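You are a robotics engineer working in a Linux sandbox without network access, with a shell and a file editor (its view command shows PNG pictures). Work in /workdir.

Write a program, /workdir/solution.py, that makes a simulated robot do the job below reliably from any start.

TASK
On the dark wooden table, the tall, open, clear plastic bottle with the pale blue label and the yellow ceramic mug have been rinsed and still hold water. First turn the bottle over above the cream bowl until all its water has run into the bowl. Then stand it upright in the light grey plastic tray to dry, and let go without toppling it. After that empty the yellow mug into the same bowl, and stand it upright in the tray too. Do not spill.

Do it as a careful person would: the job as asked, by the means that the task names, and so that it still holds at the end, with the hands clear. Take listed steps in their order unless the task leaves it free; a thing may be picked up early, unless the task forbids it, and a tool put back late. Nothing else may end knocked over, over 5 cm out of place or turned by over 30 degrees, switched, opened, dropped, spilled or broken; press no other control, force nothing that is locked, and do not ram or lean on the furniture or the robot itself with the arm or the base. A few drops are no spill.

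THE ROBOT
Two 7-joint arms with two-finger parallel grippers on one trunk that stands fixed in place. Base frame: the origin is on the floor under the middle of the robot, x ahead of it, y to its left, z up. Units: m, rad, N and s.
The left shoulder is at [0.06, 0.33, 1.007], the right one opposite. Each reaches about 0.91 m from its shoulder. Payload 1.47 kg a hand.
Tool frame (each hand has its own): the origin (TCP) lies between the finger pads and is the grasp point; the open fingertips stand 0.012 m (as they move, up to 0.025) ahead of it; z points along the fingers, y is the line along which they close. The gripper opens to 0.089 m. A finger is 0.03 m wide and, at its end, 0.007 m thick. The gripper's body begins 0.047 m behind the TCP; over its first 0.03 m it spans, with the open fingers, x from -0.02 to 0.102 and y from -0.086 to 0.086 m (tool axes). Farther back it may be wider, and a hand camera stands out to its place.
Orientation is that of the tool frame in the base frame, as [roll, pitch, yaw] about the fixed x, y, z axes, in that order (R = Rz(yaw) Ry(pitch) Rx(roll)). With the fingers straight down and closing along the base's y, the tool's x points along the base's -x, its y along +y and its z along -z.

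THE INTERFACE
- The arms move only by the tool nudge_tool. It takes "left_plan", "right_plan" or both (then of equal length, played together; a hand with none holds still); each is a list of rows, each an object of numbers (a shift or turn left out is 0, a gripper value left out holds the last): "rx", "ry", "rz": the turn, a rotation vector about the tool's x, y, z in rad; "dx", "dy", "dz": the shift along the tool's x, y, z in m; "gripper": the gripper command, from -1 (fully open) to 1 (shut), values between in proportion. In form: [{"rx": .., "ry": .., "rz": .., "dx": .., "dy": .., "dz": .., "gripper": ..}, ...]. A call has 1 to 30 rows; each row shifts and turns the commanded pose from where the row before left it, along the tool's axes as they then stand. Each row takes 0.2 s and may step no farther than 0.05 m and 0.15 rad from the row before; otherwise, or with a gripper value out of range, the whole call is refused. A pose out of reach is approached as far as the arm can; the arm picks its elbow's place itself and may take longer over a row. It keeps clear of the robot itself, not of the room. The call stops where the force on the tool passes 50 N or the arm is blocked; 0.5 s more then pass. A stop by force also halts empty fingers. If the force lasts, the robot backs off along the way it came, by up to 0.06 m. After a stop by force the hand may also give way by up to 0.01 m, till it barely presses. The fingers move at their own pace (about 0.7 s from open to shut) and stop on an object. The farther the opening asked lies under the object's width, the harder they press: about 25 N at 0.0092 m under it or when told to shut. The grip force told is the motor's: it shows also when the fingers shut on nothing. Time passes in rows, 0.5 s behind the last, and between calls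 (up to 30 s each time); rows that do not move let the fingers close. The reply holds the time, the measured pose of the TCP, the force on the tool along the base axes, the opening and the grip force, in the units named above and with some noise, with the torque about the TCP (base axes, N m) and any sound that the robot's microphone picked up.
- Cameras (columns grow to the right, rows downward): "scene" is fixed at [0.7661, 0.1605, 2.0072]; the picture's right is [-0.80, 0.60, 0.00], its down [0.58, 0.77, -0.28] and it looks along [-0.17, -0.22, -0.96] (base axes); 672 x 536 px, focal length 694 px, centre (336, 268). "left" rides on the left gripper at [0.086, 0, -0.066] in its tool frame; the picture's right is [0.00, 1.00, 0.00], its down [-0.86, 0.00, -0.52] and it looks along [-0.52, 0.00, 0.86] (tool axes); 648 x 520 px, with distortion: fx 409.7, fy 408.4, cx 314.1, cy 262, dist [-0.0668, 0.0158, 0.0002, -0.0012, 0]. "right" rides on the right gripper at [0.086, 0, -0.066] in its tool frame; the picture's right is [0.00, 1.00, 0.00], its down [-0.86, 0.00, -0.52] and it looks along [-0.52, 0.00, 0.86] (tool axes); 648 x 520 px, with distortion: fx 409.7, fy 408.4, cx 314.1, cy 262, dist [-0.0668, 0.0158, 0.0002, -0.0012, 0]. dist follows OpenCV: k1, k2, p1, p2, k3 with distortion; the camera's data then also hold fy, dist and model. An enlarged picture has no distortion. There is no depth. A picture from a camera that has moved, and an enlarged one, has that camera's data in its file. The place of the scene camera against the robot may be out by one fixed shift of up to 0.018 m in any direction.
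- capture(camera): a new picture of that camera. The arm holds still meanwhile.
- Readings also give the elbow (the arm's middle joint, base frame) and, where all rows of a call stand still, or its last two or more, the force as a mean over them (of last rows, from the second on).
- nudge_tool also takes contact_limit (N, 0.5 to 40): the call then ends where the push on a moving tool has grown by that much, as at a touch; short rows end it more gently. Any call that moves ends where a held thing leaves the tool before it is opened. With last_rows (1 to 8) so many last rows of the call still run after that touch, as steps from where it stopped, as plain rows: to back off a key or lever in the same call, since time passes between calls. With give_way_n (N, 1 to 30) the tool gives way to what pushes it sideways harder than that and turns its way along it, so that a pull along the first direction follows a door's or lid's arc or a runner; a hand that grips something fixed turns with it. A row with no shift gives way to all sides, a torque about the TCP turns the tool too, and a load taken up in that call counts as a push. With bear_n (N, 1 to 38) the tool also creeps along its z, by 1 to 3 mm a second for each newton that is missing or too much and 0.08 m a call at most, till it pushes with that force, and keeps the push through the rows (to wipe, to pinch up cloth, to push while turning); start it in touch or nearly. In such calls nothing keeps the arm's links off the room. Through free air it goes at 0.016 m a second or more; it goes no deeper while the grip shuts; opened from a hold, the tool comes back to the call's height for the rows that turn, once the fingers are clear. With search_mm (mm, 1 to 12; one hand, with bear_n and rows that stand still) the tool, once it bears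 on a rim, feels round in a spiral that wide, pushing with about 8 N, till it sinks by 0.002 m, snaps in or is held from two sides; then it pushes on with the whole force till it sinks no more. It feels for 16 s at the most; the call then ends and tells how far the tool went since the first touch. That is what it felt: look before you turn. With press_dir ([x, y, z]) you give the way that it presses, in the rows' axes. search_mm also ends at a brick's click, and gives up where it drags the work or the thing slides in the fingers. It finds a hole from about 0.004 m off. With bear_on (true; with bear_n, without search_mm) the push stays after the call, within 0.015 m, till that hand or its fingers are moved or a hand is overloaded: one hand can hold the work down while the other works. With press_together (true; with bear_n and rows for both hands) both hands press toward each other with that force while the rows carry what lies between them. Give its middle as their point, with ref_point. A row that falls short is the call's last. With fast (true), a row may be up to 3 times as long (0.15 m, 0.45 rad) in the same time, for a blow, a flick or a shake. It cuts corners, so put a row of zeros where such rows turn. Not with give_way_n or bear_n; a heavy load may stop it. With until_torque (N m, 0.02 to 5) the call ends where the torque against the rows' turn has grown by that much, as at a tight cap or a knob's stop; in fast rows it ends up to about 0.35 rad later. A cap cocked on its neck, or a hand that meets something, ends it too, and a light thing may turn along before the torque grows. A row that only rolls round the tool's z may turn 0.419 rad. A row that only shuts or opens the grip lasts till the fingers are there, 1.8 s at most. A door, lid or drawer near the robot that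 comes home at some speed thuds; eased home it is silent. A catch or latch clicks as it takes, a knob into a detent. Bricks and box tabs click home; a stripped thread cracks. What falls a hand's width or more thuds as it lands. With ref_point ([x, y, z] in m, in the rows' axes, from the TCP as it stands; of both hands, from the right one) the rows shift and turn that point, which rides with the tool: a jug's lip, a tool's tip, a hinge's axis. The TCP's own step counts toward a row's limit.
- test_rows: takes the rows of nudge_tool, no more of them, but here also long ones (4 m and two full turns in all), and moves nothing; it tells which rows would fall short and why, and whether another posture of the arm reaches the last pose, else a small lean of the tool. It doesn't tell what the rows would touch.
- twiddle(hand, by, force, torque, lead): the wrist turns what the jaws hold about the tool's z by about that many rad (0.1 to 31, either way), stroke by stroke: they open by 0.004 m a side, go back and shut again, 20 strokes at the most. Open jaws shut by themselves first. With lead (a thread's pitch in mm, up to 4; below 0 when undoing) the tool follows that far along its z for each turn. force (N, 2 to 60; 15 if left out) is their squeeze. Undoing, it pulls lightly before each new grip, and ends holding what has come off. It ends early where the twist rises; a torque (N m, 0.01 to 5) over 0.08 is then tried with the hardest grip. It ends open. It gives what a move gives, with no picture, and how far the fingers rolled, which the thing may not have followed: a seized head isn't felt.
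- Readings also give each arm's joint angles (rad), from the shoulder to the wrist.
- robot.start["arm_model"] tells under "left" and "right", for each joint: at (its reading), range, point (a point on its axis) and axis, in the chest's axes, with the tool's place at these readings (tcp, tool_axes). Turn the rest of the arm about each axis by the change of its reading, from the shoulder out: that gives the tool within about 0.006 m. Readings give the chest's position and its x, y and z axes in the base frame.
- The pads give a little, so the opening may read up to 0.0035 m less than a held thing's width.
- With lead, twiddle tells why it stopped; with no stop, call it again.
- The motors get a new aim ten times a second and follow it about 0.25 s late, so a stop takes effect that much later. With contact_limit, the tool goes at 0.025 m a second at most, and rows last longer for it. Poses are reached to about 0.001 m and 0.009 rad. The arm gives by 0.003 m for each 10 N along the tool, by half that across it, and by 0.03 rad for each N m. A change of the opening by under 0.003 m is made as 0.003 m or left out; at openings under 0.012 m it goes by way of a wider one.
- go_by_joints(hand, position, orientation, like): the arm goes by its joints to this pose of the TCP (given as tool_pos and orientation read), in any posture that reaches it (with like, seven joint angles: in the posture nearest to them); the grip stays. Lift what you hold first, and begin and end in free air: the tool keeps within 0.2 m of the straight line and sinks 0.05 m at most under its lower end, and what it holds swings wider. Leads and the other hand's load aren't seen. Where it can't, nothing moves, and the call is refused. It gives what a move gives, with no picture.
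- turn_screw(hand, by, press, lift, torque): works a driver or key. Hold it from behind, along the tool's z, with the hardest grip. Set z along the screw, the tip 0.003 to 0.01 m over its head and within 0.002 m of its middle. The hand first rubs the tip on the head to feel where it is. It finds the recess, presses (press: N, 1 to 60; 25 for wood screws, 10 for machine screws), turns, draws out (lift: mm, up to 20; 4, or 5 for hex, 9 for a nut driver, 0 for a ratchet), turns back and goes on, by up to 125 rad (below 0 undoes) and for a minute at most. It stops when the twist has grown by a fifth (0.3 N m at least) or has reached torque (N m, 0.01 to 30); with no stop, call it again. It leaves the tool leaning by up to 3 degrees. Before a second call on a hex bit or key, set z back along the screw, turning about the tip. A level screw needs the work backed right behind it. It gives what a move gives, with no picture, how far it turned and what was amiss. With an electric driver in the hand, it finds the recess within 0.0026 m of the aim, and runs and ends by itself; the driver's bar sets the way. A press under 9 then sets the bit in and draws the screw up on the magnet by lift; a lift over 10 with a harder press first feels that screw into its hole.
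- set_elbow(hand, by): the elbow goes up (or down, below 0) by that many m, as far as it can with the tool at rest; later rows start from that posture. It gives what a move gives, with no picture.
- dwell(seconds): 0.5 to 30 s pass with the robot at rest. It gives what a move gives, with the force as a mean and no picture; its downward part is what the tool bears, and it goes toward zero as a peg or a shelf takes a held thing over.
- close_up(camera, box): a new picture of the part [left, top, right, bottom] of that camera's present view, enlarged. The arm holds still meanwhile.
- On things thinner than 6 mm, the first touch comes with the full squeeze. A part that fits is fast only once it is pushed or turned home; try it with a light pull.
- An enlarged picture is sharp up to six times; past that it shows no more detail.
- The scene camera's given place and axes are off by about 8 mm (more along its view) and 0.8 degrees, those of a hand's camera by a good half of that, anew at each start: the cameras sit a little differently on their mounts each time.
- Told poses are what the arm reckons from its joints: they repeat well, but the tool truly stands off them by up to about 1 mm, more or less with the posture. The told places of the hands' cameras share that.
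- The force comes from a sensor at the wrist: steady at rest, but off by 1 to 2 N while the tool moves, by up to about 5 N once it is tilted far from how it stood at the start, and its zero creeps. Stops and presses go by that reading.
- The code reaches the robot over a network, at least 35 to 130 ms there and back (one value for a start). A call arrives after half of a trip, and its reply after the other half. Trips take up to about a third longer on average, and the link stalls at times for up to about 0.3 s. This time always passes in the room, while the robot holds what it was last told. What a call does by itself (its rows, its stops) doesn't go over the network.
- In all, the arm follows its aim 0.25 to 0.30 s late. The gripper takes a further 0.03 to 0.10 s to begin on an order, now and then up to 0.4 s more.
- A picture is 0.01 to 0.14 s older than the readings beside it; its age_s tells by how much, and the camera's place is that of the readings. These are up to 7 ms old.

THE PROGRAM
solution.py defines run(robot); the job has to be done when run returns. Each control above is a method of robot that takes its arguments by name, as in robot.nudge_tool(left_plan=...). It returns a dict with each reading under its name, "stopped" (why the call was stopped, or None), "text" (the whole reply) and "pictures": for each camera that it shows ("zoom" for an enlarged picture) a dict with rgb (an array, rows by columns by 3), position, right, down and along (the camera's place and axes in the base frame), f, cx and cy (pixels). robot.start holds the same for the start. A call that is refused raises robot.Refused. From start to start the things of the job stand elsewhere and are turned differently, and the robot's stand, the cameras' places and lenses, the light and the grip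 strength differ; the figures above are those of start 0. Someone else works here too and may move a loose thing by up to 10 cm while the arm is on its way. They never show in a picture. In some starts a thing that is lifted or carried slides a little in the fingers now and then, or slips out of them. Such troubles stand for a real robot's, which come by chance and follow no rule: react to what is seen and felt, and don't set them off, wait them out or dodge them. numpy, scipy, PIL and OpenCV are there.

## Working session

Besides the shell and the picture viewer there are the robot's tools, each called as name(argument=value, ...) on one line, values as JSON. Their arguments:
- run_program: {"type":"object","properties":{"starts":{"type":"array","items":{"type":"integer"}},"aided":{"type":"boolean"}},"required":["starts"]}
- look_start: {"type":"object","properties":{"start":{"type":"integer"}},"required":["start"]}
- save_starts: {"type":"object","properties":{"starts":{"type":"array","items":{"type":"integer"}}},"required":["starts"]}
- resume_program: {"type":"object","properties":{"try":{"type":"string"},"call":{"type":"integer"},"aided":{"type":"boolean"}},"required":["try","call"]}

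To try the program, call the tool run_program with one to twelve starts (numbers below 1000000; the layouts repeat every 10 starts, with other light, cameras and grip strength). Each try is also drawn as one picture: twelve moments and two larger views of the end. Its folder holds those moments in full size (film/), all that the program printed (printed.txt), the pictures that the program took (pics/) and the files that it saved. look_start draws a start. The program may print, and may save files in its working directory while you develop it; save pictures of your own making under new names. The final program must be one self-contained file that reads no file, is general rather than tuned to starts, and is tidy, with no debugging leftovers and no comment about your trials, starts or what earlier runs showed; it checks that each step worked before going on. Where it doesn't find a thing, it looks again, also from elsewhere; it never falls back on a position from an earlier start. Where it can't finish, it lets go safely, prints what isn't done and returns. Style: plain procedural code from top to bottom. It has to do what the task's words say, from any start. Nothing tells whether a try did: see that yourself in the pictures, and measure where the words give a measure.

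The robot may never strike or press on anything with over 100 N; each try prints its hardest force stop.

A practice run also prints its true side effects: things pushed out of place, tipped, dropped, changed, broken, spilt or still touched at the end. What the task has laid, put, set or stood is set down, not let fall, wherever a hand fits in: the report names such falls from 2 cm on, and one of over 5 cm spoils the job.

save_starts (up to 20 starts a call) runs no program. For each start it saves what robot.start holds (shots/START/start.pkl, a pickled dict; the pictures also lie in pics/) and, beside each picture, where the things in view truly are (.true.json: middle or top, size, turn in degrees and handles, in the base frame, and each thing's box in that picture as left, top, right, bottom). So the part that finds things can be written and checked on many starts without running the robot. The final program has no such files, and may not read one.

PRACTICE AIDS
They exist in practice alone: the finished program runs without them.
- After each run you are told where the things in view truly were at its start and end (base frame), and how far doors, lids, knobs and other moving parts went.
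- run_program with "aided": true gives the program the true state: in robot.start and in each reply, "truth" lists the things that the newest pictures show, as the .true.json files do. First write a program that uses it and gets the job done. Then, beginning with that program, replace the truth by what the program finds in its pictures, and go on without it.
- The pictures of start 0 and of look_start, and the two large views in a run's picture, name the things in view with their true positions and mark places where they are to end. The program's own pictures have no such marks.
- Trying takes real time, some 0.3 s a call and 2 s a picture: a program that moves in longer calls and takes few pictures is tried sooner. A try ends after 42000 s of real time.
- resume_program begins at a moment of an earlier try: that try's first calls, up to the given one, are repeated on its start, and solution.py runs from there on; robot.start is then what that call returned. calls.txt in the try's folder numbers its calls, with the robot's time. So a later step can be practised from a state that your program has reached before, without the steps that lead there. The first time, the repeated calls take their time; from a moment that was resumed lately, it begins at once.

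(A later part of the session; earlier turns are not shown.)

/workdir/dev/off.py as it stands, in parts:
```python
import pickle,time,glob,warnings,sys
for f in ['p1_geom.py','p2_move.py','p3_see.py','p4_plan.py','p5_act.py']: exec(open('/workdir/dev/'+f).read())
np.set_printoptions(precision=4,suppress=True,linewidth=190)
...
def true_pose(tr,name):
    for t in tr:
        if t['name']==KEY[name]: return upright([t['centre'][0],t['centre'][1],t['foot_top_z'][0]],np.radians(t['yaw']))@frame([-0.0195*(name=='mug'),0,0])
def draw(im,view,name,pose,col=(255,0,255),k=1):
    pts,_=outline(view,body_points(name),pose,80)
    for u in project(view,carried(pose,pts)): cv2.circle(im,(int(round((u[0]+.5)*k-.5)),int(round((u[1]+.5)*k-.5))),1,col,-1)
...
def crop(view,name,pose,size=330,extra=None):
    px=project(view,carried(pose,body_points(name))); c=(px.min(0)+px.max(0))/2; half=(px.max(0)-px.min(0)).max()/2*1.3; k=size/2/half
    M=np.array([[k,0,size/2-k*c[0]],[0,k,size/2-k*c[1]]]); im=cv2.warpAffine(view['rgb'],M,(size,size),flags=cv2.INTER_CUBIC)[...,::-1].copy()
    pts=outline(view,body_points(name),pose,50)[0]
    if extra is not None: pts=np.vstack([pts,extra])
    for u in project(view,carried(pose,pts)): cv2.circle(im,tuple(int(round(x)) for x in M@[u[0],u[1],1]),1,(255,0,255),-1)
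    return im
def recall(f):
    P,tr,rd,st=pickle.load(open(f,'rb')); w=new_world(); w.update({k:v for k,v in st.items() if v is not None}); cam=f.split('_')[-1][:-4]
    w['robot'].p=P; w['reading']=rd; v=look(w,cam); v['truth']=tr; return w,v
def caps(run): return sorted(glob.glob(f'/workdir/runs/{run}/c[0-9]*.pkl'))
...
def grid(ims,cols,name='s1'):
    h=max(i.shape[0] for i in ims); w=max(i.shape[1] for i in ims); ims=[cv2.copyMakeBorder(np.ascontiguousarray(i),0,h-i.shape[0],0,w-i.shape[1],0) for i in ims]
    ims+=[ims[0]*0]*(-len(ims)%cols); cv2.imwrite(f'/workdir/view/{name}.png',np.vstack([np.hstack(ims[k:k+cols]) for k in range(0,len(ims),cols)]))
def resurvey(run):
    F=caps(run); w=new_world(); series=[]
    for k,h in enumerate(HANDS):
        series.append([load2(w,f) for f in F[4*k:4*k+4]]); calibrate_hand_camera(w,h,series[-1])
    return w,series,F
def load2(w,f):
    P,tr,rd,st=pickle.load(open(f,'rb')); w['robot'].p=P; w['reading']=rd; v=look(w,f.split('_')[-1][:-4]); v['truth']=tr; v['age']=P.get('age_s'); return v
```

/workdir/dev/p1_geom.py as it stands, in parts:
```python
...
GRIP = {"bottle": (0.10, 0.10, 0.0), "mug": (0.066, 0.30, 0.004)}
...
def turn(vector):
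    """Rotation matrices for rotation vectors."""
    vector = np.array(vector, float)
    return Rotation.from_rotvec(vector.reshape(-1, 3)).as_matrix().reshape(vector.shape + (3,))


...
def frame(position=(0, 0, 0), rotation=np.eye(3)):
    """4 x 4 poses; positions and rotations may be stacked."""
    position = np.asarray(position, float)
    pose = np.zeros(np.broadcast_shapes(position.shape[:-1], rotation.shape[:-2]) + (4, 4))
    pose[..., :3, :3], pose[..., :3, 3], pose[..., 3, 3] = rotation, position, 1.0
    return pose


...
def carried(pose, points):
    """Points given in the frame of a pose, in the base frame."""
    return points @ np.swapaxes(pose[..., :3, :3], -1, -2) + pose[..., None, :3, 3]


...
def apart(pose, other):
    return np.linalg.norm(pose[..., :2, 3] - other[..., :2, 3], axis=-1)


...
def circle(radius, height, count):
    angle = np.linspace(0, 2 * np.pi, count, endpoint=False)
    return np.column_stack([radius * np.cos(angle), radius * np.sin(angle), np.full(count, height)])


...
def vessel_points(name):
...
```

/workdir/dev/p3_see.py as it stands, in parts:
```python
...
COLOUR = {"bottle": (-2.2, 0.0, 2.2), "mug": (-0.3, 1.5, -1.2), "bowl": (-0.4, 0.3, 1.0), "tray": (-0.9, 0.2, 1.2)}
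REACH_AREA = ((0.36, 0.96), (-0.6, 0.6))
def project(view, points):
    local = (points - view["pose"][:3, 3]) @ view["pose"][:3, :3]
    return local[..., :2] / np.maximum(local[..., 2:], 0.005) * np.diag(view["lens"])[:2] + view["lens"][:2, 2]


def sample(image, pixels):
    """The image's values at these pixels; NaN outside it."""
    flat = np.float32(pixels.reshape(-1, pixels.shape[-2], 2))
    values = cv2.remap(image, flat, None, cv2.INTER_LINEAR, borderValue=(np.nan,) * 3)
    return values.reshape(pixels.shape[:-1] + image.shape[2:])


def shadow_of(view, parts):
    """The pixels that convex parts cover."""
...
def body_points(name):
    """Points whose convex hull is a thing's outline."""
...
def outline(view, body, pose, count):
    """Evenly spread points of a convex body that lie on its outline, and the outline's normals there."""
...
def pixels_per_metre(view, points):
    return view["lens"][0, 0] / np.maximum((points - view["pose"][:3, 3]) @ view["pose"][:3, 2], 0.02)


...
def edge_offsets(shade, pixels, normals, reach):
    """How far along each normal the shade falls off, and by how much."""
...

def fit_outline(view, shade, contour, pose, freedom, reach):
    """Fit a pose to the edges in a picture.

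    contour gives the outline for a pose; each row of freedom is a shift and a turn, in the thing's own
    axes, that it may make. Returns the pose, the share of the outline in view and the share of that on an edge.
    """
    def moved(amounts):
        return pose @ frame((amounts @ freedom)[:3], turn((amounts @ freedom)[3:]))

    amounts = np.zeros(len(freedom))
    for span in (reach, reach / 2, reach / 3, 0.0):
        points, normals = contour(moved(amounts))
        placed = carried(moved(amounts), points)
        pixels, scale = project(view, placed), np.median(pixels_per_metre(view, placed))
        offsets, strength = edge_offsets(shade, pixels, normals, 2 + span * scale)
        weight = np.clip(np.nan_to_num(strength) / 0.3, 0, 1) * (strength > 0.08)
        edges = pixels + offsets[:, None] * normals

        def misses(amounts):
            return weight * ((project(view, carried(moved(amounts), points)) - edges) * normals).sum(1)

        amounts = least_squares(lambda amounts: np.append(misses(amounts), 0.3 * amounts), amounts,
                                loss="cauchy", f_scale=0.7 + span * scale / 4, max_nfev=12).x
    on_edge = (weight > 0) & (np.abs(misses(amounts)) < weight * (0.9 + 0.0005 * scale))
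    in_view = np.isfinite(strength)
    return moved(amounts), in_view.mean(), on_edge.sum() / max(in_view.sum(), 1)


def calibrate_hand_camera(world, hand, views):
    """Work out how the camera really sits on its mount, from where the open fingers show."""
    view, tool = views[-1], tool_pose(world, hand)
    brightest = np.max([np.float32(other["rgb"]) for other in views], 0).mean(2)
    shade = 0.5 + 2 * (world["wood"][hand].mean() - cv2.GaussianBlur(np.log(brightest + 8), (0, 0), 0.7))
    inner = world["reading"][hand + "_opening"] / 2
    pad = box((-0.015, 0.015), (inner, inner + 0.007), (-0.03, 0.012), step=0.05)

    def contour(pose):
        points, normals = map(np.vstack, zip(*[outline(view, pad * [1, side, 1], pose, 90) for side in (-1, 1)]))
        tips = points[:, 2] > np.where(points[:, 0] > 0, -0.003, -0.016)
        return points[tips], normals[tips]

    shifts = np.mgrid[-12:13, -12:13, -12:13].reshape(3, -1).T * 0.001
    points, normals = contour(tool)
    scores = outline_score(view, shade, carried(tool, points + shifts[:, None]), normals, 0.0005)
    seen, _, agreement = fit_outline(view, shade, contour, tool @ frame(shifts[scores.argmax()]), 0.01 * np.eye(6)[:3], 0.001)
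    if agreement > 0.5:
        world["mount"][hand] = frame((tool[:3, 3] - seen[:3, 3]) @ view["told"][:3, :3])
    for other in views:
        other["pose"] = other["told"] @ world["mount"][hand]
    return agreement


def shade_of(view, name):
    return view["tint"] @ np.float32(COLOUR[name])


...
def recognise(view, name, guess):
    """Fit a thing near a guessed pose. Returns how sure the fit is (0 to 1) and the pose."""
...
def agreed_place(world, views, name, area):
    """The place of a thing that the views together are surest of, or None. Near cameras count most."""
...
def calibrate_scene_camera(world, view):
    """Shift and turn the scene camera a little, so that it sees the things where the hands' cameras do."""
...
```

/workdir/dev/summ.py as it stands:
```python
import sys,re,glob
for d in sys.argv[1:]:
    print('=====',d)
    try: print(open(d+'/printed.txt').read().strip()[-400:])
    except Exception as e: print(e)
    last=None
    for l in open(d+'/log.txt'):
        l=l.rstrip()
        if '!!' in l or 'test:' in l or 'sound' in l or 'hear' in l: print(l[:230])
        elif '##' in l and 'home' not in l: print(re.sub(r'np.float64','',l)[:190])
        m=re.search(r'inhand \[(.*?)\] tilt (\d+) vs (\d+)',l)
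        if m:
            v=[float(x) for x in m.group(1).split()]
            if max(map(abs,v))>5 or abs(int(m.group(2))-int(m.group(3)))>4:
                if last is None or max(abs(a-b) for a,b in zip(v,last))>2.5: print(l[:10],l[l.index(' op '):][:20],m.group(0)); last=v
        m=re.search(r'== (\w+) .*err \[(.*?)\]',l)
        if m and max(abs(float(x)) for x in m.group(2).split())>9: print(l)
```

run_program(starts=[34,36,37,39,40,41,42,48], aided=true)

```text
start 34: the program ran to its end; ended at 189 s after 104 calls; force stops 0; side effects: none; picture: runs/011_start34/film.png
truly, at the start (base frame, m): rubbing alcohol bottle middle [0.78, 0.226, 1.059], turned -109.0 degrees; prep bowl middle [0.729, -0.146, 0.978], turned -148.0 degrees; takeout tray middle [0.536, 0.222, 0.967], turned 100.0 degrees; yellow mug middle [0.57, -0.189, 0.998], turned -90.0 degrees
truly, at the end (base frame, m): rubbing alcohol bottle middle [0.539, 0.277, 1.063], turned -93.0 degrees; prep bowl middle [0.729, -0.146, 0.978], turned -148.0 degrees; takeout tray middle [0.536, 0.222, 0.967], turned 100.0 degrees; yellow mug middle [0.558, 0.178, 1.002], turned -15.0 degrees; iron heat dial middle [0.65, 0.496, 1.063], turned to 0.0 degrees (shut 0.0, open 270.0); steam iron middle [0.647, 0.494, 1.092], turned 22.0 degrees
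truly, parts that move: iron heat dial turns from 0 (shut) to 270 (open) degrees: 0 at the start, 0 to 0 on the way, 0 at the end; spray starch bottle trigger turns from 0 (shut) to 20 (open) degrees: -0 at the start, -0 to -0 on the way, -0 at the end

start 36: the program ran to its end; ended at 182 s after 103 calls; force stops 0; side effects: none; picture: runs/011_start36/film.png
truly, at the start (base frame, m): rubbing alcohol bottle middle [0.775, 0.289, 1.059], turned 36.0 degrees; prep bowl middle [0.729, -0.111, 0.978], turned -64.0 degrees; takeout tray middle [0.529, 0.258, 0.967], turned 14.0 degrees; yellow mug middle [0.57, -0.139, 0.998], turned -90.0 degrees
truly, at the end (base frame, m): rubbing alcohol bottle middle [0.574, 0.284, 1.063], turned 43.0 degrees; prep bowl middle [0.729, -0.111, 0.978], turned -64.0 degrees; takeout tray middle [0.529, 0.258, 0.967], turned 14.0 degrees; yellow mug middle [0.502, 0.234, 1.002], turned -30.0 degrees; iron heat dial middle [0.65, 0.546, 1.063], turned to 0.0 degrees (shut 0.0, open 270.0)
truly, parts that move: iron heat dial turns from 0 (shut) to 270 (open) degrees: 0 at the start, 0 to 0 on the way, 0 at the end; spray starch bottle trigger turns from 0 (shut) to 20 (open) degrees: -0 at the start, -0 to -0 on the way, -0 at the end

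start 37: the program ran to its end; ended at 103 s after 59 calls; force stops 0; side effects: alcohol is still touched; picture: runs/011_start37/film.png
truly, at the start (base frame, m): rubbing alcohol bottle middle [0.816, 0.178, 1.059], turned 179.0 degrees; prep bowl middle [0.766, -0.187, 0.978], turned -66.0 degrees; takeout tray middle [0.59, 0.143, 0.967], turned -107.0 degrees; yellow mug middle [0.62, -0.239, 0.998], turned -90.0 degrees
truly, at the end (base frame, m): rubbing alcohol bottle middle [0.767, -0.154, 1.174], turned 151.0 degrees; prep bowl middle [0.766, -0.187, 0.978], turned -66.0 degrees; takeout tray middle [0.59, 0.143, 0.967], turned -107.0 degrees; yellow mug middle [0.62, -0.239, 0.998], turned -90.0 degrees; peroxide bottle cap middle [0.95, -0.051, 1.17], turned -90.0 degrees; peroxide bottle middle [0.95, -0.051, 1.063], turned -90.0 degrees; white rag middle [0.846, -0.002, 0.96], its own corners [[0.713, 0.06, 0.951], [0.806, -0.126, 0.951], [0.977, -0.052, 0.95], [0.906, 0.114, 0.951]], 72% lying open; spray starch bottle trigger middle [1.039, -0.178, 1.175], turned to -0.0 degrees (shut 0.0, open 20.0); spray starch bottle middle [1.02, -0.15, 1.085], turned 125.0 degrees; coin middle [1.03, -0.24, 0.951], turned -90.0 degrees; coin middle [1.03, -0.3, 0.951], turned -10.0 degrees; coin middle [1.065, -0.27, 0.951], turned -50.0 degrees; coin middle [1.065, -0.33, 0.951], turned 30.0 degrees
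truly, parts that move: iron heat dial turns from 0 (shut) to 270 (open) degrees: 0 at the start, 0 to 0 on the way, 0 at the end; spray starch bottle trigger turns from 0 (shut) to 20 (open) degrees: -0 at the start, -0 to -0 on the way, -0 at the end
Not done: the tray is not seen standing on the table

start 39: the program ran to its end; ended at 233 s after 133 calls; force stops 0; side effects: none; picture: runs/011_start39/film.png
truly, at the start (base frame, m): rubbing alcohol bottle middle [0.782, 0.212, 1.059], turned 72.0 degrees; prep bowl middle [0.808, -0.234, 0.978], turned 122.0 degrees; takeout tray middle [0.589, 0.212, 0.967], turned -79.0 degrees; yellow mug middle [0.62, -0.189, 0.998], turned -90.0 degrees
truly, at the end (base frame, m): rubbing alcohol bottle middle [0.591, 0.262, 1.063], turned 85.0 degrees; prep bowl middle [0.808, -0.234, 0.978], turned 122.0 degrees; takeout tray middle [0.589, 0.212, 0.967], turned -79.0 degrees; yellow mug middle [0.605, 0.16, 1.001], turned -16.0 degrees; iron heat dial middle [0.7, 0.496, 1.063], turned to 0.0 degrees (shut 0.0, open 270.0)
truly, parts that move: iron heat dial turns from 0 (shut) to 270 (open) degrees: 0 at the start, 0 to 0 on the way, 0 at the end; spray starch bottle trigger turns from 0 (shut) to 20 (open) degrees: -0 at the start, -0 to -0 on the way, -0 at the end

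start 40: the program ran to its end; ended at 241 s after 132 calls; force stops 0; side effects: none; picture: runs/011_start40/film.png
truly, at the start (base frame, m): rubbing alcohol bottle middle [0.725, 0.214, 1.059], turned -16.0 degrees; prep bowl middle [0.782, -0.203, 0.978], turned -51.0 degrees; takeout tray middle [0.528, 0.168, 0.967], turned 12.0 degrees; yellow mug middle [0.57, -0.189, 0.998], turned -90.0 degrees; iron heat dial middle [0.65, 0.496, 1.063], turned to 0.0 degrees (shut 0.0, open 270.0)
truly, at the end (base frame, m): rubbing alcohol bottle middle [0.57, 0.197, 1.063], turned -30.0 degrees; prep bowl middle [0.782, -0.203, 0.978], turned -51.0 degrees; takeout tray middle [0.528, 0.168, 0.967], turned 12.0 degrees; yellow mug middle [0.5, 0.154, 1.002], turned -22.0 degrees; iron heat dial middle [0.65, 0.496, 1.063], turned to 0.0 degrees (shut 0.0, open 270.0); steam iron middle [0.647, 0.495, 1.092], turned 22.0 degrees
truly, parts that move: iron heat dial turns from 0 (shut) to 270 (open) degrees: 0 at the start, 0 to 0 on the way, 0 at the end; spray starch bottle trigger turns from 0 (shut) to 20 (open) degrees: -0 at the start, -0 to -0 on the way, -0 at the end

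start 41: the program ran to its end; ended at 182 s after 103 calls; force stops 0; side effects: none; picture: runs/011_start41/film.png
truly, at the start (base frame, m): rubbing alcohol bottle middle [0.715, 0.22, 1.059], turned 161.0 degrees; prep bowl middle [0.719, -0.155, 0.978], turned 46.0 degrees; takeout tray middle [0.524, 0.172, 0.967], turned -91.0 degrees; yellow mug middle [0.57, -0.189, 0.998], turned -90.0 degrees
truly, at the end (base frame, m): rubbing alcohol bottle middle [0.541, 0.223, 1.063], turned 169.0 degrees; prep bowl middle [0.719, -0.155, 0.978], turned 46.0 degrees; takeout tray middle [0.524, 0.172, 0.967], turned -91.0 degrees; yellow mug middle [0.533, 0.122, 1.002], turned -29.0 degrees; iron heat dial middle [0.65, 0.496, 1.063], turned to 0.0 degrees (shut 0.0, open 270.0); steam iron middle [0.647, 0.494, 1.092], turned 22.0 degrees
truly, parts that move: iron heat dial turns from 0 (shut) to 270 (open) degrees: 0 at the start, 0 to 0 on the way, 0 at the end; spray starch bottle trigger turns from 0 (shut) to 20 (open) degrees: -0 at the start, -0 to -0 on the way, -0 at the end

start 42: the program ran to its end; ended at 181 s after 102 calls; force stops 0; side effects: none; picture: runs/011_start42/film.png
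truly, at the start (base frame, m): rubbing alcohol bottle middle [0.716, 0.295, 1.059], turned -173.0 degrees; prep bowl middle [0.662, -0.064, 0.978], turned -59.0 degrees; takeout tray middle [0.52, 0.22, 0.967], turned -90.0 degrees; yellow mug middle [0.52, -0.139, 0.998], turned -90.0 degrees; iron heat dial middle [0.6, 0.546, 1.063], turned to 0.0 degrees (shut 0.0, open 270.0)
truly, at the end (base frame, m): rubbing alcohol bottle middle [0.536, 0.27, 1.063], turned -161.0 degrees; prep bowl middle [0.662, -0.064, 0.978], turned -59.0 degrees; takeout tray middle [0.52, 0.22, 0.967], turned -90.0 degrees; yellow mug middle [0.529, 0.165, 1.002], turned -42.0 degrees; iron heat dial middle [0.6, 0.546, 1.063], turned to 0.0 degrees (shut 0.0, open 270.0); steam iron middle [0.597, 0.544, 1.092], turned 22.0 degrees
truly, parts that move: iron heat dial turns from 0 (shut) to 270 (open) degrees: 0 at the start, 0 to 0 on the way, 0 at the end; spray starch bottle trigger turns from 0 (shut) to 20 (open) degrees: -0 at the start, -0 to -0 on the way, -0 at the end

start 48: the program ran to its end; ended at 190 s after 106 calls; force stops 0; side effects: none; picture: runs/011_start48/film.png
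truly, at the start (base frame, m): rubbing alcohol bottle middle [0.678, 0.338, 1.059], turned 5.0 degrees; prep bowl middle [0.74, -0.128, 0.978], turned -92.0 degrees; takeout tray middle [0.571, 0.166, 0.967], turned -102.0 degrees; yellow mug middle [0.62, -0.189, 0.998], turned -90.0 degrees
truly, at the end (base frame, m): rubbing alcohol bottle middle [0.588, 0.211, 1.063], turned -14.0 degrees; prep bowl middle [0.74, -0.128, 0.978], turned -92.0 degrees; takeout tray middle [0.571, 0.166, 0.967], turned -102.0 degrees; yellow mug middle [0.569, 0.116, 1.002], turned -38.0 degrees; iron heat dial middle [0.7, 0.496, 1.063], turned to 0.0 degrees (shut 0.0, open 270.0)
truly, parts that move: iron heat dial turns from 0 (shut) to 270 (open) degrees: 0 at the start, 0 to 0 on the way, 0 at the end; spray starch bottle trigger turns from 0 (shut) to 20 (open) degrees: -0 at the start, -0 to -0 on the way, -0 at the end
```

```bash
cd /workdir; python dev/summ.py runs/010_start33 runs/011_start* | grep -v "## grasp\|## set"
```

```text
===== runs/010_start33

  ## pour ['right', 'bottle'] n20 tot 1.9 room 0.030 arm 0.126 spare 0.29 step 0.19 {'yaw': (-7.0), 'side': (90.0)} [106  72  38  20   7   1   0   0   0   0   0] 0.9s
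  == bowl [ 0.729 -0.209  0.95 ] yaw 0 err [-4.764  9.336] call 75 0.1s
  ## pour ['right', 'mug'] n29 tot 2.4 room 0.030 arm 0.131 spare 0.65 step 0.36 {'yaw': (-7.0), 'side': (60.0)} [64 47 33 26 20 16 12  9  7  4  3] 0.9s
===== runs/011_start34

  ## pour ['left', 'bottle'] n21 tot 1.7 room 0.030 arm 0.068 spare 0.71 step 0.19 {'yaw': (-7.0), 'side': (-90.0)} [97 63 38 20  7  1  0  0  0  0  0] 0.9s
  == bowl [ 0.729 -0.136  0.95 ] yaw 0 err [ 0.489 10.316] call 78 0.1s
  ## pour ['right', 'mug'] n29 tot 2.5 room 0.030 arm 0.129 spare 0.58 step 0.39 {'yaw': (0.0), 'side': (60.0)} [66 48 35 26 20 16 12  9  7  4  3] 1.0s
===== runs/011_start36

  ## pour ['left', 'bottle'] n21 tot 1.7 room 0.030 arm 0.095 spare 0.78 step 0.19 {'yaw': (0.0), 'side': (-90.0)} [97 63 38 20  7  1  0  0  0  0  0] 1.0s
  ## pour ['right', 'mug'] n29 tot 2.5 room 0.030 arm 0.127 spare 0.50 step 0.36 {'yaw': (0.0), 'side': (60.0)} [66 48 35 26 20 16 12  9  7  4  3] 0.9s
===== runs/011_start37
Not done: the tray is not seen standing on the table
  ## pour ['left', 'bottle'] n7 tot 2.2 room 0.030 arm 0.057 spare 0.25 step 0.21 {'yaw': (-7.0), 'side': (-90.0)} [112  81  50  23   7   1   0   0   0   0   0] 1.0s
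  !! locate ['tray', 'right'] the tray is not seen standing on the table
  !! stand_in_tray ['left', 'bottle'] the tray is not seen standing on the table
===== runs/011_start39

  !! plan_pour ['left', 'bottle'] the left arm has no clear way
  !! pour ['left', 'bottle'] the left arm has no clear way
  ## pour ['right', 'bottle'] n20 tot 1.8 room 0.030 arm 0.070 spare 0.77 step 0.16 {'yaw': (-30.0), 'side': (-45.0)} [95 62 35 15  7  3  0  0  0  0  0] 1.0s
  ## pour ['right', 'mug'] n23 tot 2.8 room 0.030 arm 0.105 spare 0.73 step 0.24 {'yaw': (-15.0), 'side': (75.0)} [66 48 37 32 31 29 27 26 25 23 23] 1.2s
===== runs/011_start40

  !! plan_pour ['left', 'bottle'] the left arm has no clear way
  !! pour ['left', 'bottle'] the left arm has no clear way
  ## pour ['right', 'bottle'] n21 tot 1.8 room 0.030 arm 0.058 spare 0.84 step 0.19 {'yaw': (-30.0), 'side': (-45.0)} [93 59 32 14  6  1  0  0  0  0  0] 0.9s
  ## pour ['right', 'mug'] n25 tot 2.7 room 0.030 arm 0.107 spare 0.81 step 0.22 {'yaw': (-15.0), 'side': (75.0)} [64 47 36 31 30 28 27 26 25 23 23] 1.2s
===== runs/011_start41

  ## pour ['left', 'bottle'] n21 tot 1.7 room 0.030 arm 0.055 spare 0.68 step 0.19 {'yaw': (0.0), 'side': (-90.0)} [97 63 38 20  7  1  0  0  0  0  0] 1.1s
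  ## pour ['right', 'mug'] n31 tot 2.4 room 0.030 arm 0.092 spare 0.43 step 0.30 {'yaw': (-7.0), 'side': (60.0)} [66 48 35 26 20 16 12  9  7  4  3] 1.0s
===== runs/011_start42

  ## pour ['left', 'bottle'] n36 tot 2.0 room 0.018 arm 0.059 spare 1.00 step 0.19 {'yaw': (7.0), 'side': (-90.0)} [112  79  48  22   7   1   0   0   0   0   0] 1.0s
  ## pour ['right', 'mug'] n32 tot 2.4 room 0.030 arm 0.098 spare 0.58 step 0.29 {'yaw': (0.0), 'side': (60.0)} [66 48 34 25 20 16 12  9  7  4  3] 1.0s
===== runs/011_start48

  ## pour ['left', 'bottle'] n20 tot 1.9 room 0.030 arm 0.097 spare 0.65 step 0.28 {'yaw': (-22.0), 'side': (-75.0)} [92 59 32 14  6  1  0  2  6 11 13] 1.0s
  ## pour ['right', 'mug'] n29 tot 2.5 room 0.030 arm 0.091 spare 0.49 step 0.39 {'yaw': (0.0), 'side': (60.0)} [66 48 35 26 20 16 12  9  7  4  3] 1.0s
  == tray [0.57  0.175 0.95 ] yaw 77 err [-0.537  9.425] call 96 0.1s
```

```bash
cd /workdir && tail -n 22 runs/011_start37/log.txt | cut -c1-200; cd dev; cat > t21.py <<'E'
from off import *
F=caps(sys.argv[1])[int(sys.argv[2]):int(sys.argv[3]) or None]; ims=[]
for f in F:
    w,v=recall(f); im=v['rgb'][...,::-1].copy(); im[np.isnan(v['tint'][...,0])]//=2
    for n,p in w['things'].items(): draw(im,v,n,p)
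    cv2.putText(im,f.split('/')[-1],(5,20),0,0.6,(255,0,255),2); ims.append(cv2.resize(im,None,fx=0.65,fy=0.65,interpolation=cv2.INTER_AREA))
grid(ims,3)
E
python t21.py 011_start37 -6 0
```

```text
 47 t76 l 19 [ 0.78  -0.074  1.091] q[ 0.8  0.8 -0.3  1.2 -2.   0.6  0.3] F[0.5, 0.1, -0.5] op 0.0583 25.5   inhand [-0.767 -0.112 -2.714] tilt 119 vs 119
 48 t79 l 13 [ 0.773 -0.132  1.134] q[ 0.8  0.9 -0.4  1.  -1.9  0.6 -0.5] F[0.4, 0.1, -0.6] op 0.0583 25.5   inhand [-0.269  0.11  -2.785] tilt 155 vs 155
 49 t82 l 15 [ 0.773 -0.132  1.134] q[ 0.8  0.9 -0.4  1.  -1.9  0.6 -0.5] F[0.3, 0.1, -0.5] op 0.0583 26.0   inhand [-1.121 -0.147 -2.62 ] tilt 155 vs 155
 50 t89 l 30 [ 0.77  -0.154  1.165] q[ 0.6  0.9  0.1  0.8 -1.6  0.5  1.6] F[0.5, -0.1, -0.9] op 0.0583 25.3   inhand [-0.22   0.1   -2.339] tilt 0 vs 0
  ** pour done, call 50
     sight tray right ['0.10 [0.586 0.143]']
     sight tray right ['0.10 [0.586 0.143]']
     sight tray scene ['0.52 [0.591 0.142]', '0.51 [0.592 0.147]']
     sight tray right ['0.10 [0.586 0.143]']
     sight tray scene ['0.52 [0.591 0.142]', '0.51 [0.592 0.147]']
     sight tray left ['0.00 [0.594 0.144]']
     sight tray right ['0.40 [0.773 0.578]', '0.33 [0.733 0.499]']
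     sight tray scene ['0.51 [0.592 0.147]', '0.51 [0.592 0.147]']
     sight tray left ['0.00 [0.594 0.144]']
 54 t94 r 8 [ 0.421 -0.29   1.4  ] q[ 1.6 -1.  -0.6  1.5 -0.4  1.5  0. ] F[0.5, 0.1, -0.6] op 0.0889 0.0  
     sight tray right ['0.33 [0.832 0.396]', '0.31 [0.836 0.394]']
 56 t98 r 8 [ 0.42  -0.289  1.359] q[ 1.2 -1.1 -0.4  2.1 -0.8  1.1  0.3] F[0.6, -0.1, -0.4] op 0.0889 0.0  
 57 t100 r 8 [ 0.42  -0.291  1.401] q[ 1.  -0.7 -0.2  1.8 -0.9  1.4  0.4] F[0.4, -0.3, 0.2] op 0.0889 0.0  
     sight tray right ['0.00 [0.594 0.144]']
 59 t103 r 8 [ 0.42 -0.29  1.36] q[ 1.2 -1.1 -0.4  2.  -0.8  1.1  0.3] F[0.7, -0.4, 0.2] op 0.0889 0.0  
  !! locate ['tray', 'right'] the tray is not seen standing on the table
  !! stand_in_tray ['left', 'bottle'] the tray is not seen standing on the table
```

View /workdir/view/s1.png

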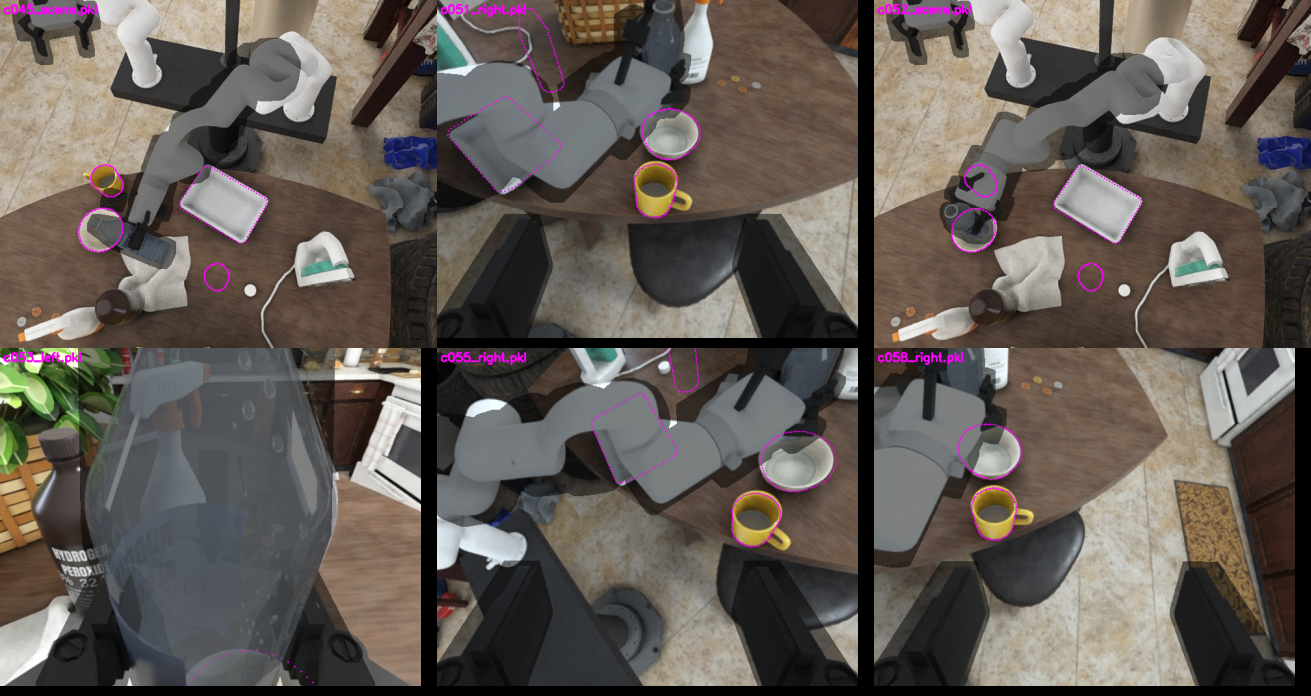

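```bash
cd /workdir/dev; cat > t22.py <<'E'
from off import *
ims=[]
for f in ['011_start37/c052_scene','011_start37/c023_scene','011_start48/c023_scene','011_start41/c023_scene']:
    w,v=recall(f'/workdir/runs/{f}.pkl'); name='tray'; body=body_points(name); guess=w['things']['tray']
    freedom = np.diag([0.02, 0.02, 0, 0, 0, 0.2])[[0, 1, 5]]
    pose,iv,ag=fit_outline(v, shade_of(v, name), lambda pose: outline(v, body, pose, 120), guess, freedom, 0.006)
    print(f,iv,ag,recognise(v,name,guess)[0],pose[:3,3],v['pose'][:3,3])
    pts,nr=outline(v,body,pose,60); off,st=edge_offsets(shade_of(v,name),project(v,carried(pose,pts)),nr,3)
    print(np.round(off,1))
    ims.append(crop(v,'tray',pose,450))
grid(ims,2)
E
python t22.py; grep -h "sight .* scene" ../runs/011_start*/log.txt | awk '{print $2, substr($4,3)}' | sort | awk '{a[$1]=a[$1]" "$2} END{for(k in a) print k,a[k]}'
```

```text
011_start37/c052_scene 1.0 0.5083333333333333 0.5083333333333333 [0.5923 0.1468 0.95  ] [0.8762 0.202  2.063 ]
[0.2 0.2 0.2 0.3 0.3 0.3 0.3 0.3 0.3 0.3 0.3 0.2 0.1 0.4 0.3 0.3 0.5 0.4 0.3 0.3 0.5 0.4 0.5 0.4 0.3 0.4 0.4 0.3 0.2 0.5 1.8 2.4 2.4 2.4 2.4 2.4 2.4 2.4 2.3 2.4 2.2 2.1 2.2 1.3 1.4 1.6 1.3
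 1.3 1.4 1.4 1.4 1.3 1.5 1.4 1.4 1.3 1.3 1.4 1.5 1. ]
011_start37/c023_scene 1.0 0.5083333333333333 0.5083333333333333 [0.5751 0.1478 0.95  ] [0.8663 0.2022 2.0648]
[ 0.3  0.1  0.2  0.2  0.3  0.3  0.3  0.3  0.3  0.3  0.1  0.2 -0.   0.4  0.4  0.2  0.4  0.3  0.2  0.3  0.3  0.3  0.4  0.3  0.3  0.3  0.4  0.2  0.2  0.3  2.1  2.7  2.7  2.6  2.7  2.6  2.7
  2.6  2.6  2.6  2.6  2.6  2.6  1.8  1.8  2.1  1.7  1.7  1.8  1.8  1.7  1.7  1.8  1.8  1.8  1.6  1.7  1.8  1.8  1.3]
011_start48/c023_scene 1.0 0.6166666666666667 0.6166666666666667 [0.5844 0.1788 0.95  ] [ 0.6261 -0.1937  2.0219]
[ 0.3  0.3  0.1  0.4  0.3  0.4  0.3  0.5  0.4  0.3  0.4  0.4  0.4  0.4  0.5  0.6  0.4  0.3  0.3  0.2  0.2  0.   0.2  0.1  0.3  0.5  0.6  0.3 -0.   0.   0.6  1.   0.9  1.   0.9  1.1  0.8
  1.2  1.3  1.5  1.5  1.3  1.4  1.5  1.5  1.4  1.4  2.2  2.2  2.2  2.2  2.3  2.3  2.4  2.3  2.5  2.4  2.4  2.3  1.7]
011_start41/c023_scene 1.0 0.7916666666666666 0.7916666666666666 [0.508  0.1628 0.95  ] [0.742  0.2352 1.9645]
[ 0.4  0.1  0.   0.1 -0.   0.3  0.1  0.4  0.2  0.5  0.3  0.6  0.8  0.7  0.4  0.2  0.3  0.4  0.3  0.3  0.3  0.3  0.4  0.3  0.3  0.4  0.4  0.5  0.4  0.4  1.2  2.1  1.8  2.   1.7  1.9  2.
  1.9  1.9  1.9  2.   1.8  1.9  0.7  0.8  0.6  0.7  0.5  0.9  0.3  0.6  0.4  0.5  0.5  0.4  0.4  0.4  0.3  0.1  0.3]
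bowl  0.26 0.26 0.26 0.40 0.40 0.40 0.40 0.40 0.40 0.40 0.44 0.50 0.52 0.52 0.52 0.53 0.54 0.54 0.54 0.58 0.60 0.64 0.65 0.67 0.74 0.79 0.80 0.85 0.85 0.85 0.86 0.87 0.89 0.89 0.92 0.94 0.94 0.95 0.96 0.96 0.97 0.97 0.97 0.98 0.98 1.00 1.00 1.00 1.00 1.00 1.00 1.00 1.00 1.00 1.00 1.00 1.00 1.00 1.00 1.00 1.00 1.00 1.00 1.00 1.00 1.00 1.00
mug  0.49 0.49 0.51 0.51 0.55 0.72 0.72 0.72 0.72 0.72 0.76 0.76 0.79 0.80 0.81 0.81 0.82 0.83 0.92 0.92 0.93 0.94 0.94 0.94
bottle  0.43 0.44 0.44 0.44 0.85 0.86 0.91 0.92 0.97 0.97 0.98 0.98 1.00 1.00 1.00 1.00 1.00 1.00 1.00 1.00 1.00 1.00 1.00 1.00 1.00 1.00 1.00 1.00 1.00 1.00 1.00
tray  0.51 0.51 0.51 0.51 0.51 0.52 0.52 0.63 0.72 0.74 0.78 0.78 0.79 0.82 0.83 0.87 0.89 0.90 0.91 0.95 0.97 0.99 1.00 1.00 1.00 1.00 1.00 1.00 1.00 1.00 1.00 1.00 1.00 1.00 1.00 1.00 1.00 1.00 1.00 1.00 1.00 1.00 1.00 1.00 1.00
```

View /workdir/view/s1.png

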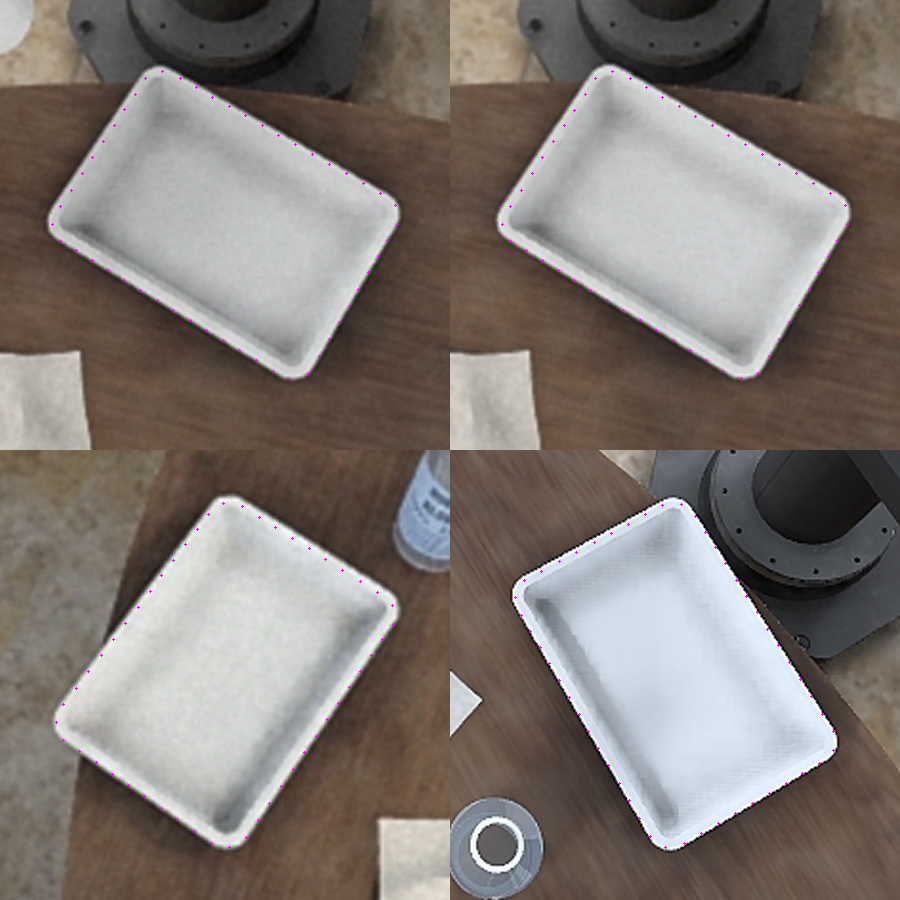

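```bash
cd /workdir/dev; cp p3_see.py old_p3_a.py; python - <<'E'
s=open('p3_see.py').read()
old=s[s.index('def fit_outline'):s.index('def calibrate_hand_camera')]
new='''def fit_outline(view, shade, contour, pose, freedom, reach):
    """Fit a pose to the edges in a picture, where blur may swell an outline by a pixel or so.

    contour gives the outline for a pose; each row of freedom is a shift and a turn, in the thing's own
    axes, that it may make. Returns the pose, the share of the outline in view and the share of that on an edge.
    """
    def moved(amounts):
        return pose @ frame(amounts[1:] @ freedom[:, :3], turn(amounts[1:] @ freedom[:, 3:]))

    amounts = np.zeros(1 + len(freedom))
    for span in (reach, reach / 2, reach / 3, 0.0):
        points, normals = contour(moved(amounts))
        placed = carried(moved(amounts), points)
        pixels, scale = project(view, placed), np.median(pixels_per_metre(view, placed))
        offsets, strength = edge_offsets(shade, pixels, normals, 2 + span * scale)
        weight = np.clip(np.nan_to_num(strength) / 0.3, 0, 1) * (strength > 0.08)
        edges = pixels + offsets[:, None] * normals

        def misses(amounts):
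            gaps = ((project(view, carried(moved(amounts), points)) - edges) * normals).sum(1)
            return weight * (gaps + 1.5 * np.tanh(amounts[0] / 5))

        amounts = least_squares(lambda amounts: np.append(misses(amounts), 0.3 * amounts), amounts,
                                loss="cauchy", f_scale=0.7 + span * scale / 4, max_nfev=12).x
    on_edge = (weight > 0) & (np.abs(misses(amounts)) < weight * (0.9 + 0.0005 * scale))
    in_view = np.isfinite(strength)
    return moved(amounts), in_view.mean(), on_edge.sum() / max(in_view.sum(), 1)


'''
open('p3_see.py','w').write(s.replace(old,new))
E
cat > t23.py <<'E'
# re-run calibration + fits on stored runs: errors and sureness by camera kind
from off import *
import collections
if os_:=(sys.argv[1:] and sys.argv[1]): exec(open(os_).read())
R=collections.defaultdict(list)
for run in sorted(glob.glob('/workdir/runs/01[01]_start*')):
    run=run.split('/')[-1]; w,series,F=resurvey(run); views=[s[-1] for s in series]
    for n in COLOUR:
        p=agreed_place(w,views,n,REACH_AREA)
        if p is not None: w['things'][n]=p
    sv=load2(w,F[8]); calibrate_scene_camera(w,sv); T={}
    for f in F[3:4]+F[7:]:
        w2,v=recall(f); v['pose']=v['told']@w['mount'][v['camera']]
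        for n in COLOUR:
            p=true_pose(v['truth'] or [],n)
            if p is None or n in w2['held'].values(): continue
            if not np.isfinite(sample(v['tint'],project(v,carried(p,body_points(n))))[:,0]).mean()>0.7: continue
            others=[carried(true_pose(v['truth'],o),vessel_points(o)) for o in GRIP if n not in GRIP and true_pose(v['truth'],o) is not None and o not in w2['held'].values()]
            vv=dict(v,tint=np.where(shadow_of(v,others)[...,None],np.nan,v['tint']))
            s,q=recognise(vv,n,p@frame([0.004,-0.003,0])); d=np.linalg.norm(v['pose'][:3,3]-p[:3,3])
            R[n+('*' if p[2,3]>0.952 else ''),'scene' if d>0.9 else 'far' if d>0.33 else 'near'].append((s,apart(p,q)*1000))
for k in sorted(R):
    a=np.array(R[k]); print(k,len(a),'sure',np.percentile(a[:,0],[0,10,30,50]).round(2),'err',np.percentile(a[:,1],[50,90,100]).round(1))
E
python t23.py old_p3_a.py > /tmp/a.txt 2>&1 & python t23.py > /tmp/b.txt 2>&1; wait; cat /tmp/a.txt; echo; cat /tmp/b.txt
```

```text
('bottle', 'far') 20 sure [0.49 0.54 0.64 0.79] err [ 5.   7.7 12.7]
('bottle', 'near') 26 sure [0.37 0.73 0.84 0.86] err [2.4 3.3 4.2]
('bottle', 'scene') 36 sure [0.45 0.8  0.98 1.  ] err [3.  6.8 7.5]
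('bottle*', 'far') 21 sure [0.32 0.49 0.52 0.57] err [5.7 8.2 8.3]
('bottle*', 'scene') 63 sure [0.6  0.71 0.86 0.96] err [ 4.4  7.7 15.6]
('bowl', 'far') 69 sure [0.45 0.64 0.87 0.97] err [ 4.2  9.1 10.4]
('bowl', 'near') 10 sure [0.53 0.6  0.79 0.86] err [2.6 3.1 3.8]
('bowl', 'scene') 126 sure [0.54 0.69 0.97 1.  ] err [3.2 5.6 7.2]
('mug', 'far') 38 sure [0.72 0.76 0.78 0.8 ] err [3.2 7.3 7.6]
('mug', 'near') 18 sure [0.81 0.88 0.92 0.94] err [1.2 2.4 2.9]
('mug', 'scene') 89 sure [0.46 0.51 0.73 0.76] err [2.9 4.6 6.6]
('tray', 'far') 58 sure [0.77 0.97 1.   1.  ] err [3.5 6.  8.9]
('tray', 'scene') 128 sure [0.51 0.77 0.9  1.  ] err [3.1 4.6 8.8]

('bottle', 'far') 20 sure [0.5  0.62 0.68 0.78] err [ 5.3  9.7 13.1]
('bottle', 'near') 26 sure [0.37 0.73 0.83 0.84] err [2.8 4.3 5.2]
('bottle', 'scene') 36 sure [0.71 0.92 1.   1.  ] err [3.2 5.7 7.3]
('bottle*', 'far') 21 sure [0.32 0.49 0.56 0.6 ] err [6.1 8.3 8.4]
('bottle*', 'scene') 63 sure [0.61 0.72 0.85 0.96] err [ 4.4  8.2 10.9]
('bowl', 'far') 69 sure [0.64 0.85 0.97 1.  ] err [ 4.2  8.8 11. ]
('bowl', 'near') 10 sure [0.79 0.88 0.91 0.93] err [2.6 3.6 4.2]
('bowl', 'scene') 126 sure [1. 1. 1. 1.] err [3.5 5.8 5.9]
('mug', 'far') 38 sure [0.77 0.81 0.83 0.85] err [4.1 6.7 6.8]
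('mug', 'near') 18 sure [0.86 0.91 0.93 0.94] err [1.3 2.9 3.5]
('mug', 'scene') 89 sure [0.7  0.78 0.83 0.87] err [2.9 4.8 5.6]
('tray', 'far') 58 sure [0.81 0.99 1.   1.  ] err [3.5 6.2 9.3]
('tray', 'scene') 129 sure [1. 1. 1. 1.] err [3.2 4.4 4.5]
```

```bash
cd /workdir/dev; cat > t24.py <<'E'
from off import *
ims=[]
for run in sorted(glob.glob('/workdir/runs/01[01]_start*')):
    run=run.split('/')[-1]; F=caps(run); got={}
    log=open(f'/workdir/runs/{run}/log.txt').read().split('\n'); done=[int(l.split()[-1]) for l in log if '** pour done' in l]
    for f in F[7:]:
        if 'left' in f: continue
        w,v=recall(f); n=int(f.split('/')[-1][1:4]); stage=sum(n>d for d in done); p=true_pose(v['truth'] or [],'bowl')
        if p is None or (stage,v['camera']) in got: continue
        if not np.isfinite(sample(v['tint'],project(v,carried(p,body_points('bowl'))))[:,0]).mean()>0.97: continue
        s,q=recognise(v,'bowl',w['things'].get('bowl',p))
        if s<0.6: continue
        got[stage,v['camera']]=1
        if v['camera']=='scene':
            rs=np.arange(0.01,0.06,0.003); z=np.interp(rs,[0.028,0.049,0.056,0.062],[0.003,0.016,0.032,0.053])
            t=sample(v['tint'],project(v,carried(q,np.array([circle(r,h,40) for r,h in zip(rs,z)]))))
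            print(run[-2:],stage,(100*np.median(t[...,2]-t[...,0],1)).astype(int))
            ims.append(crop(v,'bowl',q,150))
grid(ims,9)
E
python t24.py
```

```text
33 0 [38 38 36 33 31 28 25 25 25 25 25 25 26 26 27 30 34]
33 1 [30 30 30 30 29 29 28 28 28 29 30 29 27 25 24 25 27]
33 2 [31 30 30 30 29 29 29 28 28 28 28 29 30 28 27 26 28]
35 0 [31 30 29 28 27 26 26 25 25 25 25 25 25 26 27 28 29]
35 1 [32 31 31 31 30 30 29 29 29 29 29 30 29 28 27 28 28]
35 2 [31 31 31 31 31 30 29 29 29 28 28 29 30 30 29 29 29]
34 0 [29 28 26 26 25 25 24 24 24 23 23 23 24 24 24 25 26]
34 1 [31 31 30 30 30 30 29 29 29 28 29 30 30 27 25 25 26]
34 2 [31 31 30 30 30 30 29 29 28 28 28 29 30 30 28 26 27]
36 0 [21 20 20 20 20 19 19 19 18 17 17 17 17 18 19 20 20]
36 1 [26 26 26 26 25 25 25 25 25 25 25 27 26 22 20 20 21]
36 2 [26 26 26 26 26 26 26 25 25 25 25 25 27 27 24 21 21]
37 0 [26 25 25 25 24 24 24 23 23 23 23 23 23 23 23 24 24]
39 0 [24 24 24 24 23 23 22 22 21 20 20 20 20 20 21 22 24]
39 1 [30 30 29 29 29 29 28 28 28 28 28 28 29 25 22 23 25]
39 2 [30 30 30 30 29 29 29 28 28 28 27 27 28 30 25 23 25]
40 0 [23 23 23 23 22 22 22 21 21 21 21 21 22 22 22 23 23]
40 1 [28 28 28 28 28 28 27 27 27 27 28 29 28 26 23 23 24]
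40 2 [28 28 28 28 28 28 27 27 27 27 27 28 29 28 27 23 24]
41 0 [29 28 28 27 27 26 26 25 25 25 25 25 26 26 26 26 27]
41 1 [31 31 31 31 31 31 30 30 30 31 31 34 30 26 26 26 27]
41 2 [31 31 31 31 31 31 30 30 30 30 30 30 32 33 27 27 28]
42 0 [24 24 23 23 23 22 22 21 20 20 20 20 20 20 21 22 23]
42 1 [27 28 27 27 27 27 26 26 26 26 26 28 28 23 21 22 23]
42 2 [26 26 26 26 26 26 26 25 25 25 25 25 27 28 23 20 22]
48 0 [25 25 24 24 24 23 22 22 22 22 22 22 22 22 23 24 25]
48 1 [29 29 29 28 28 28 27 27 27 27 28 28 27 24 23 24 25]
48 2 [29 29 29 29 28 27 27 27 27 27 27 28 29 28 26 26 26]
```

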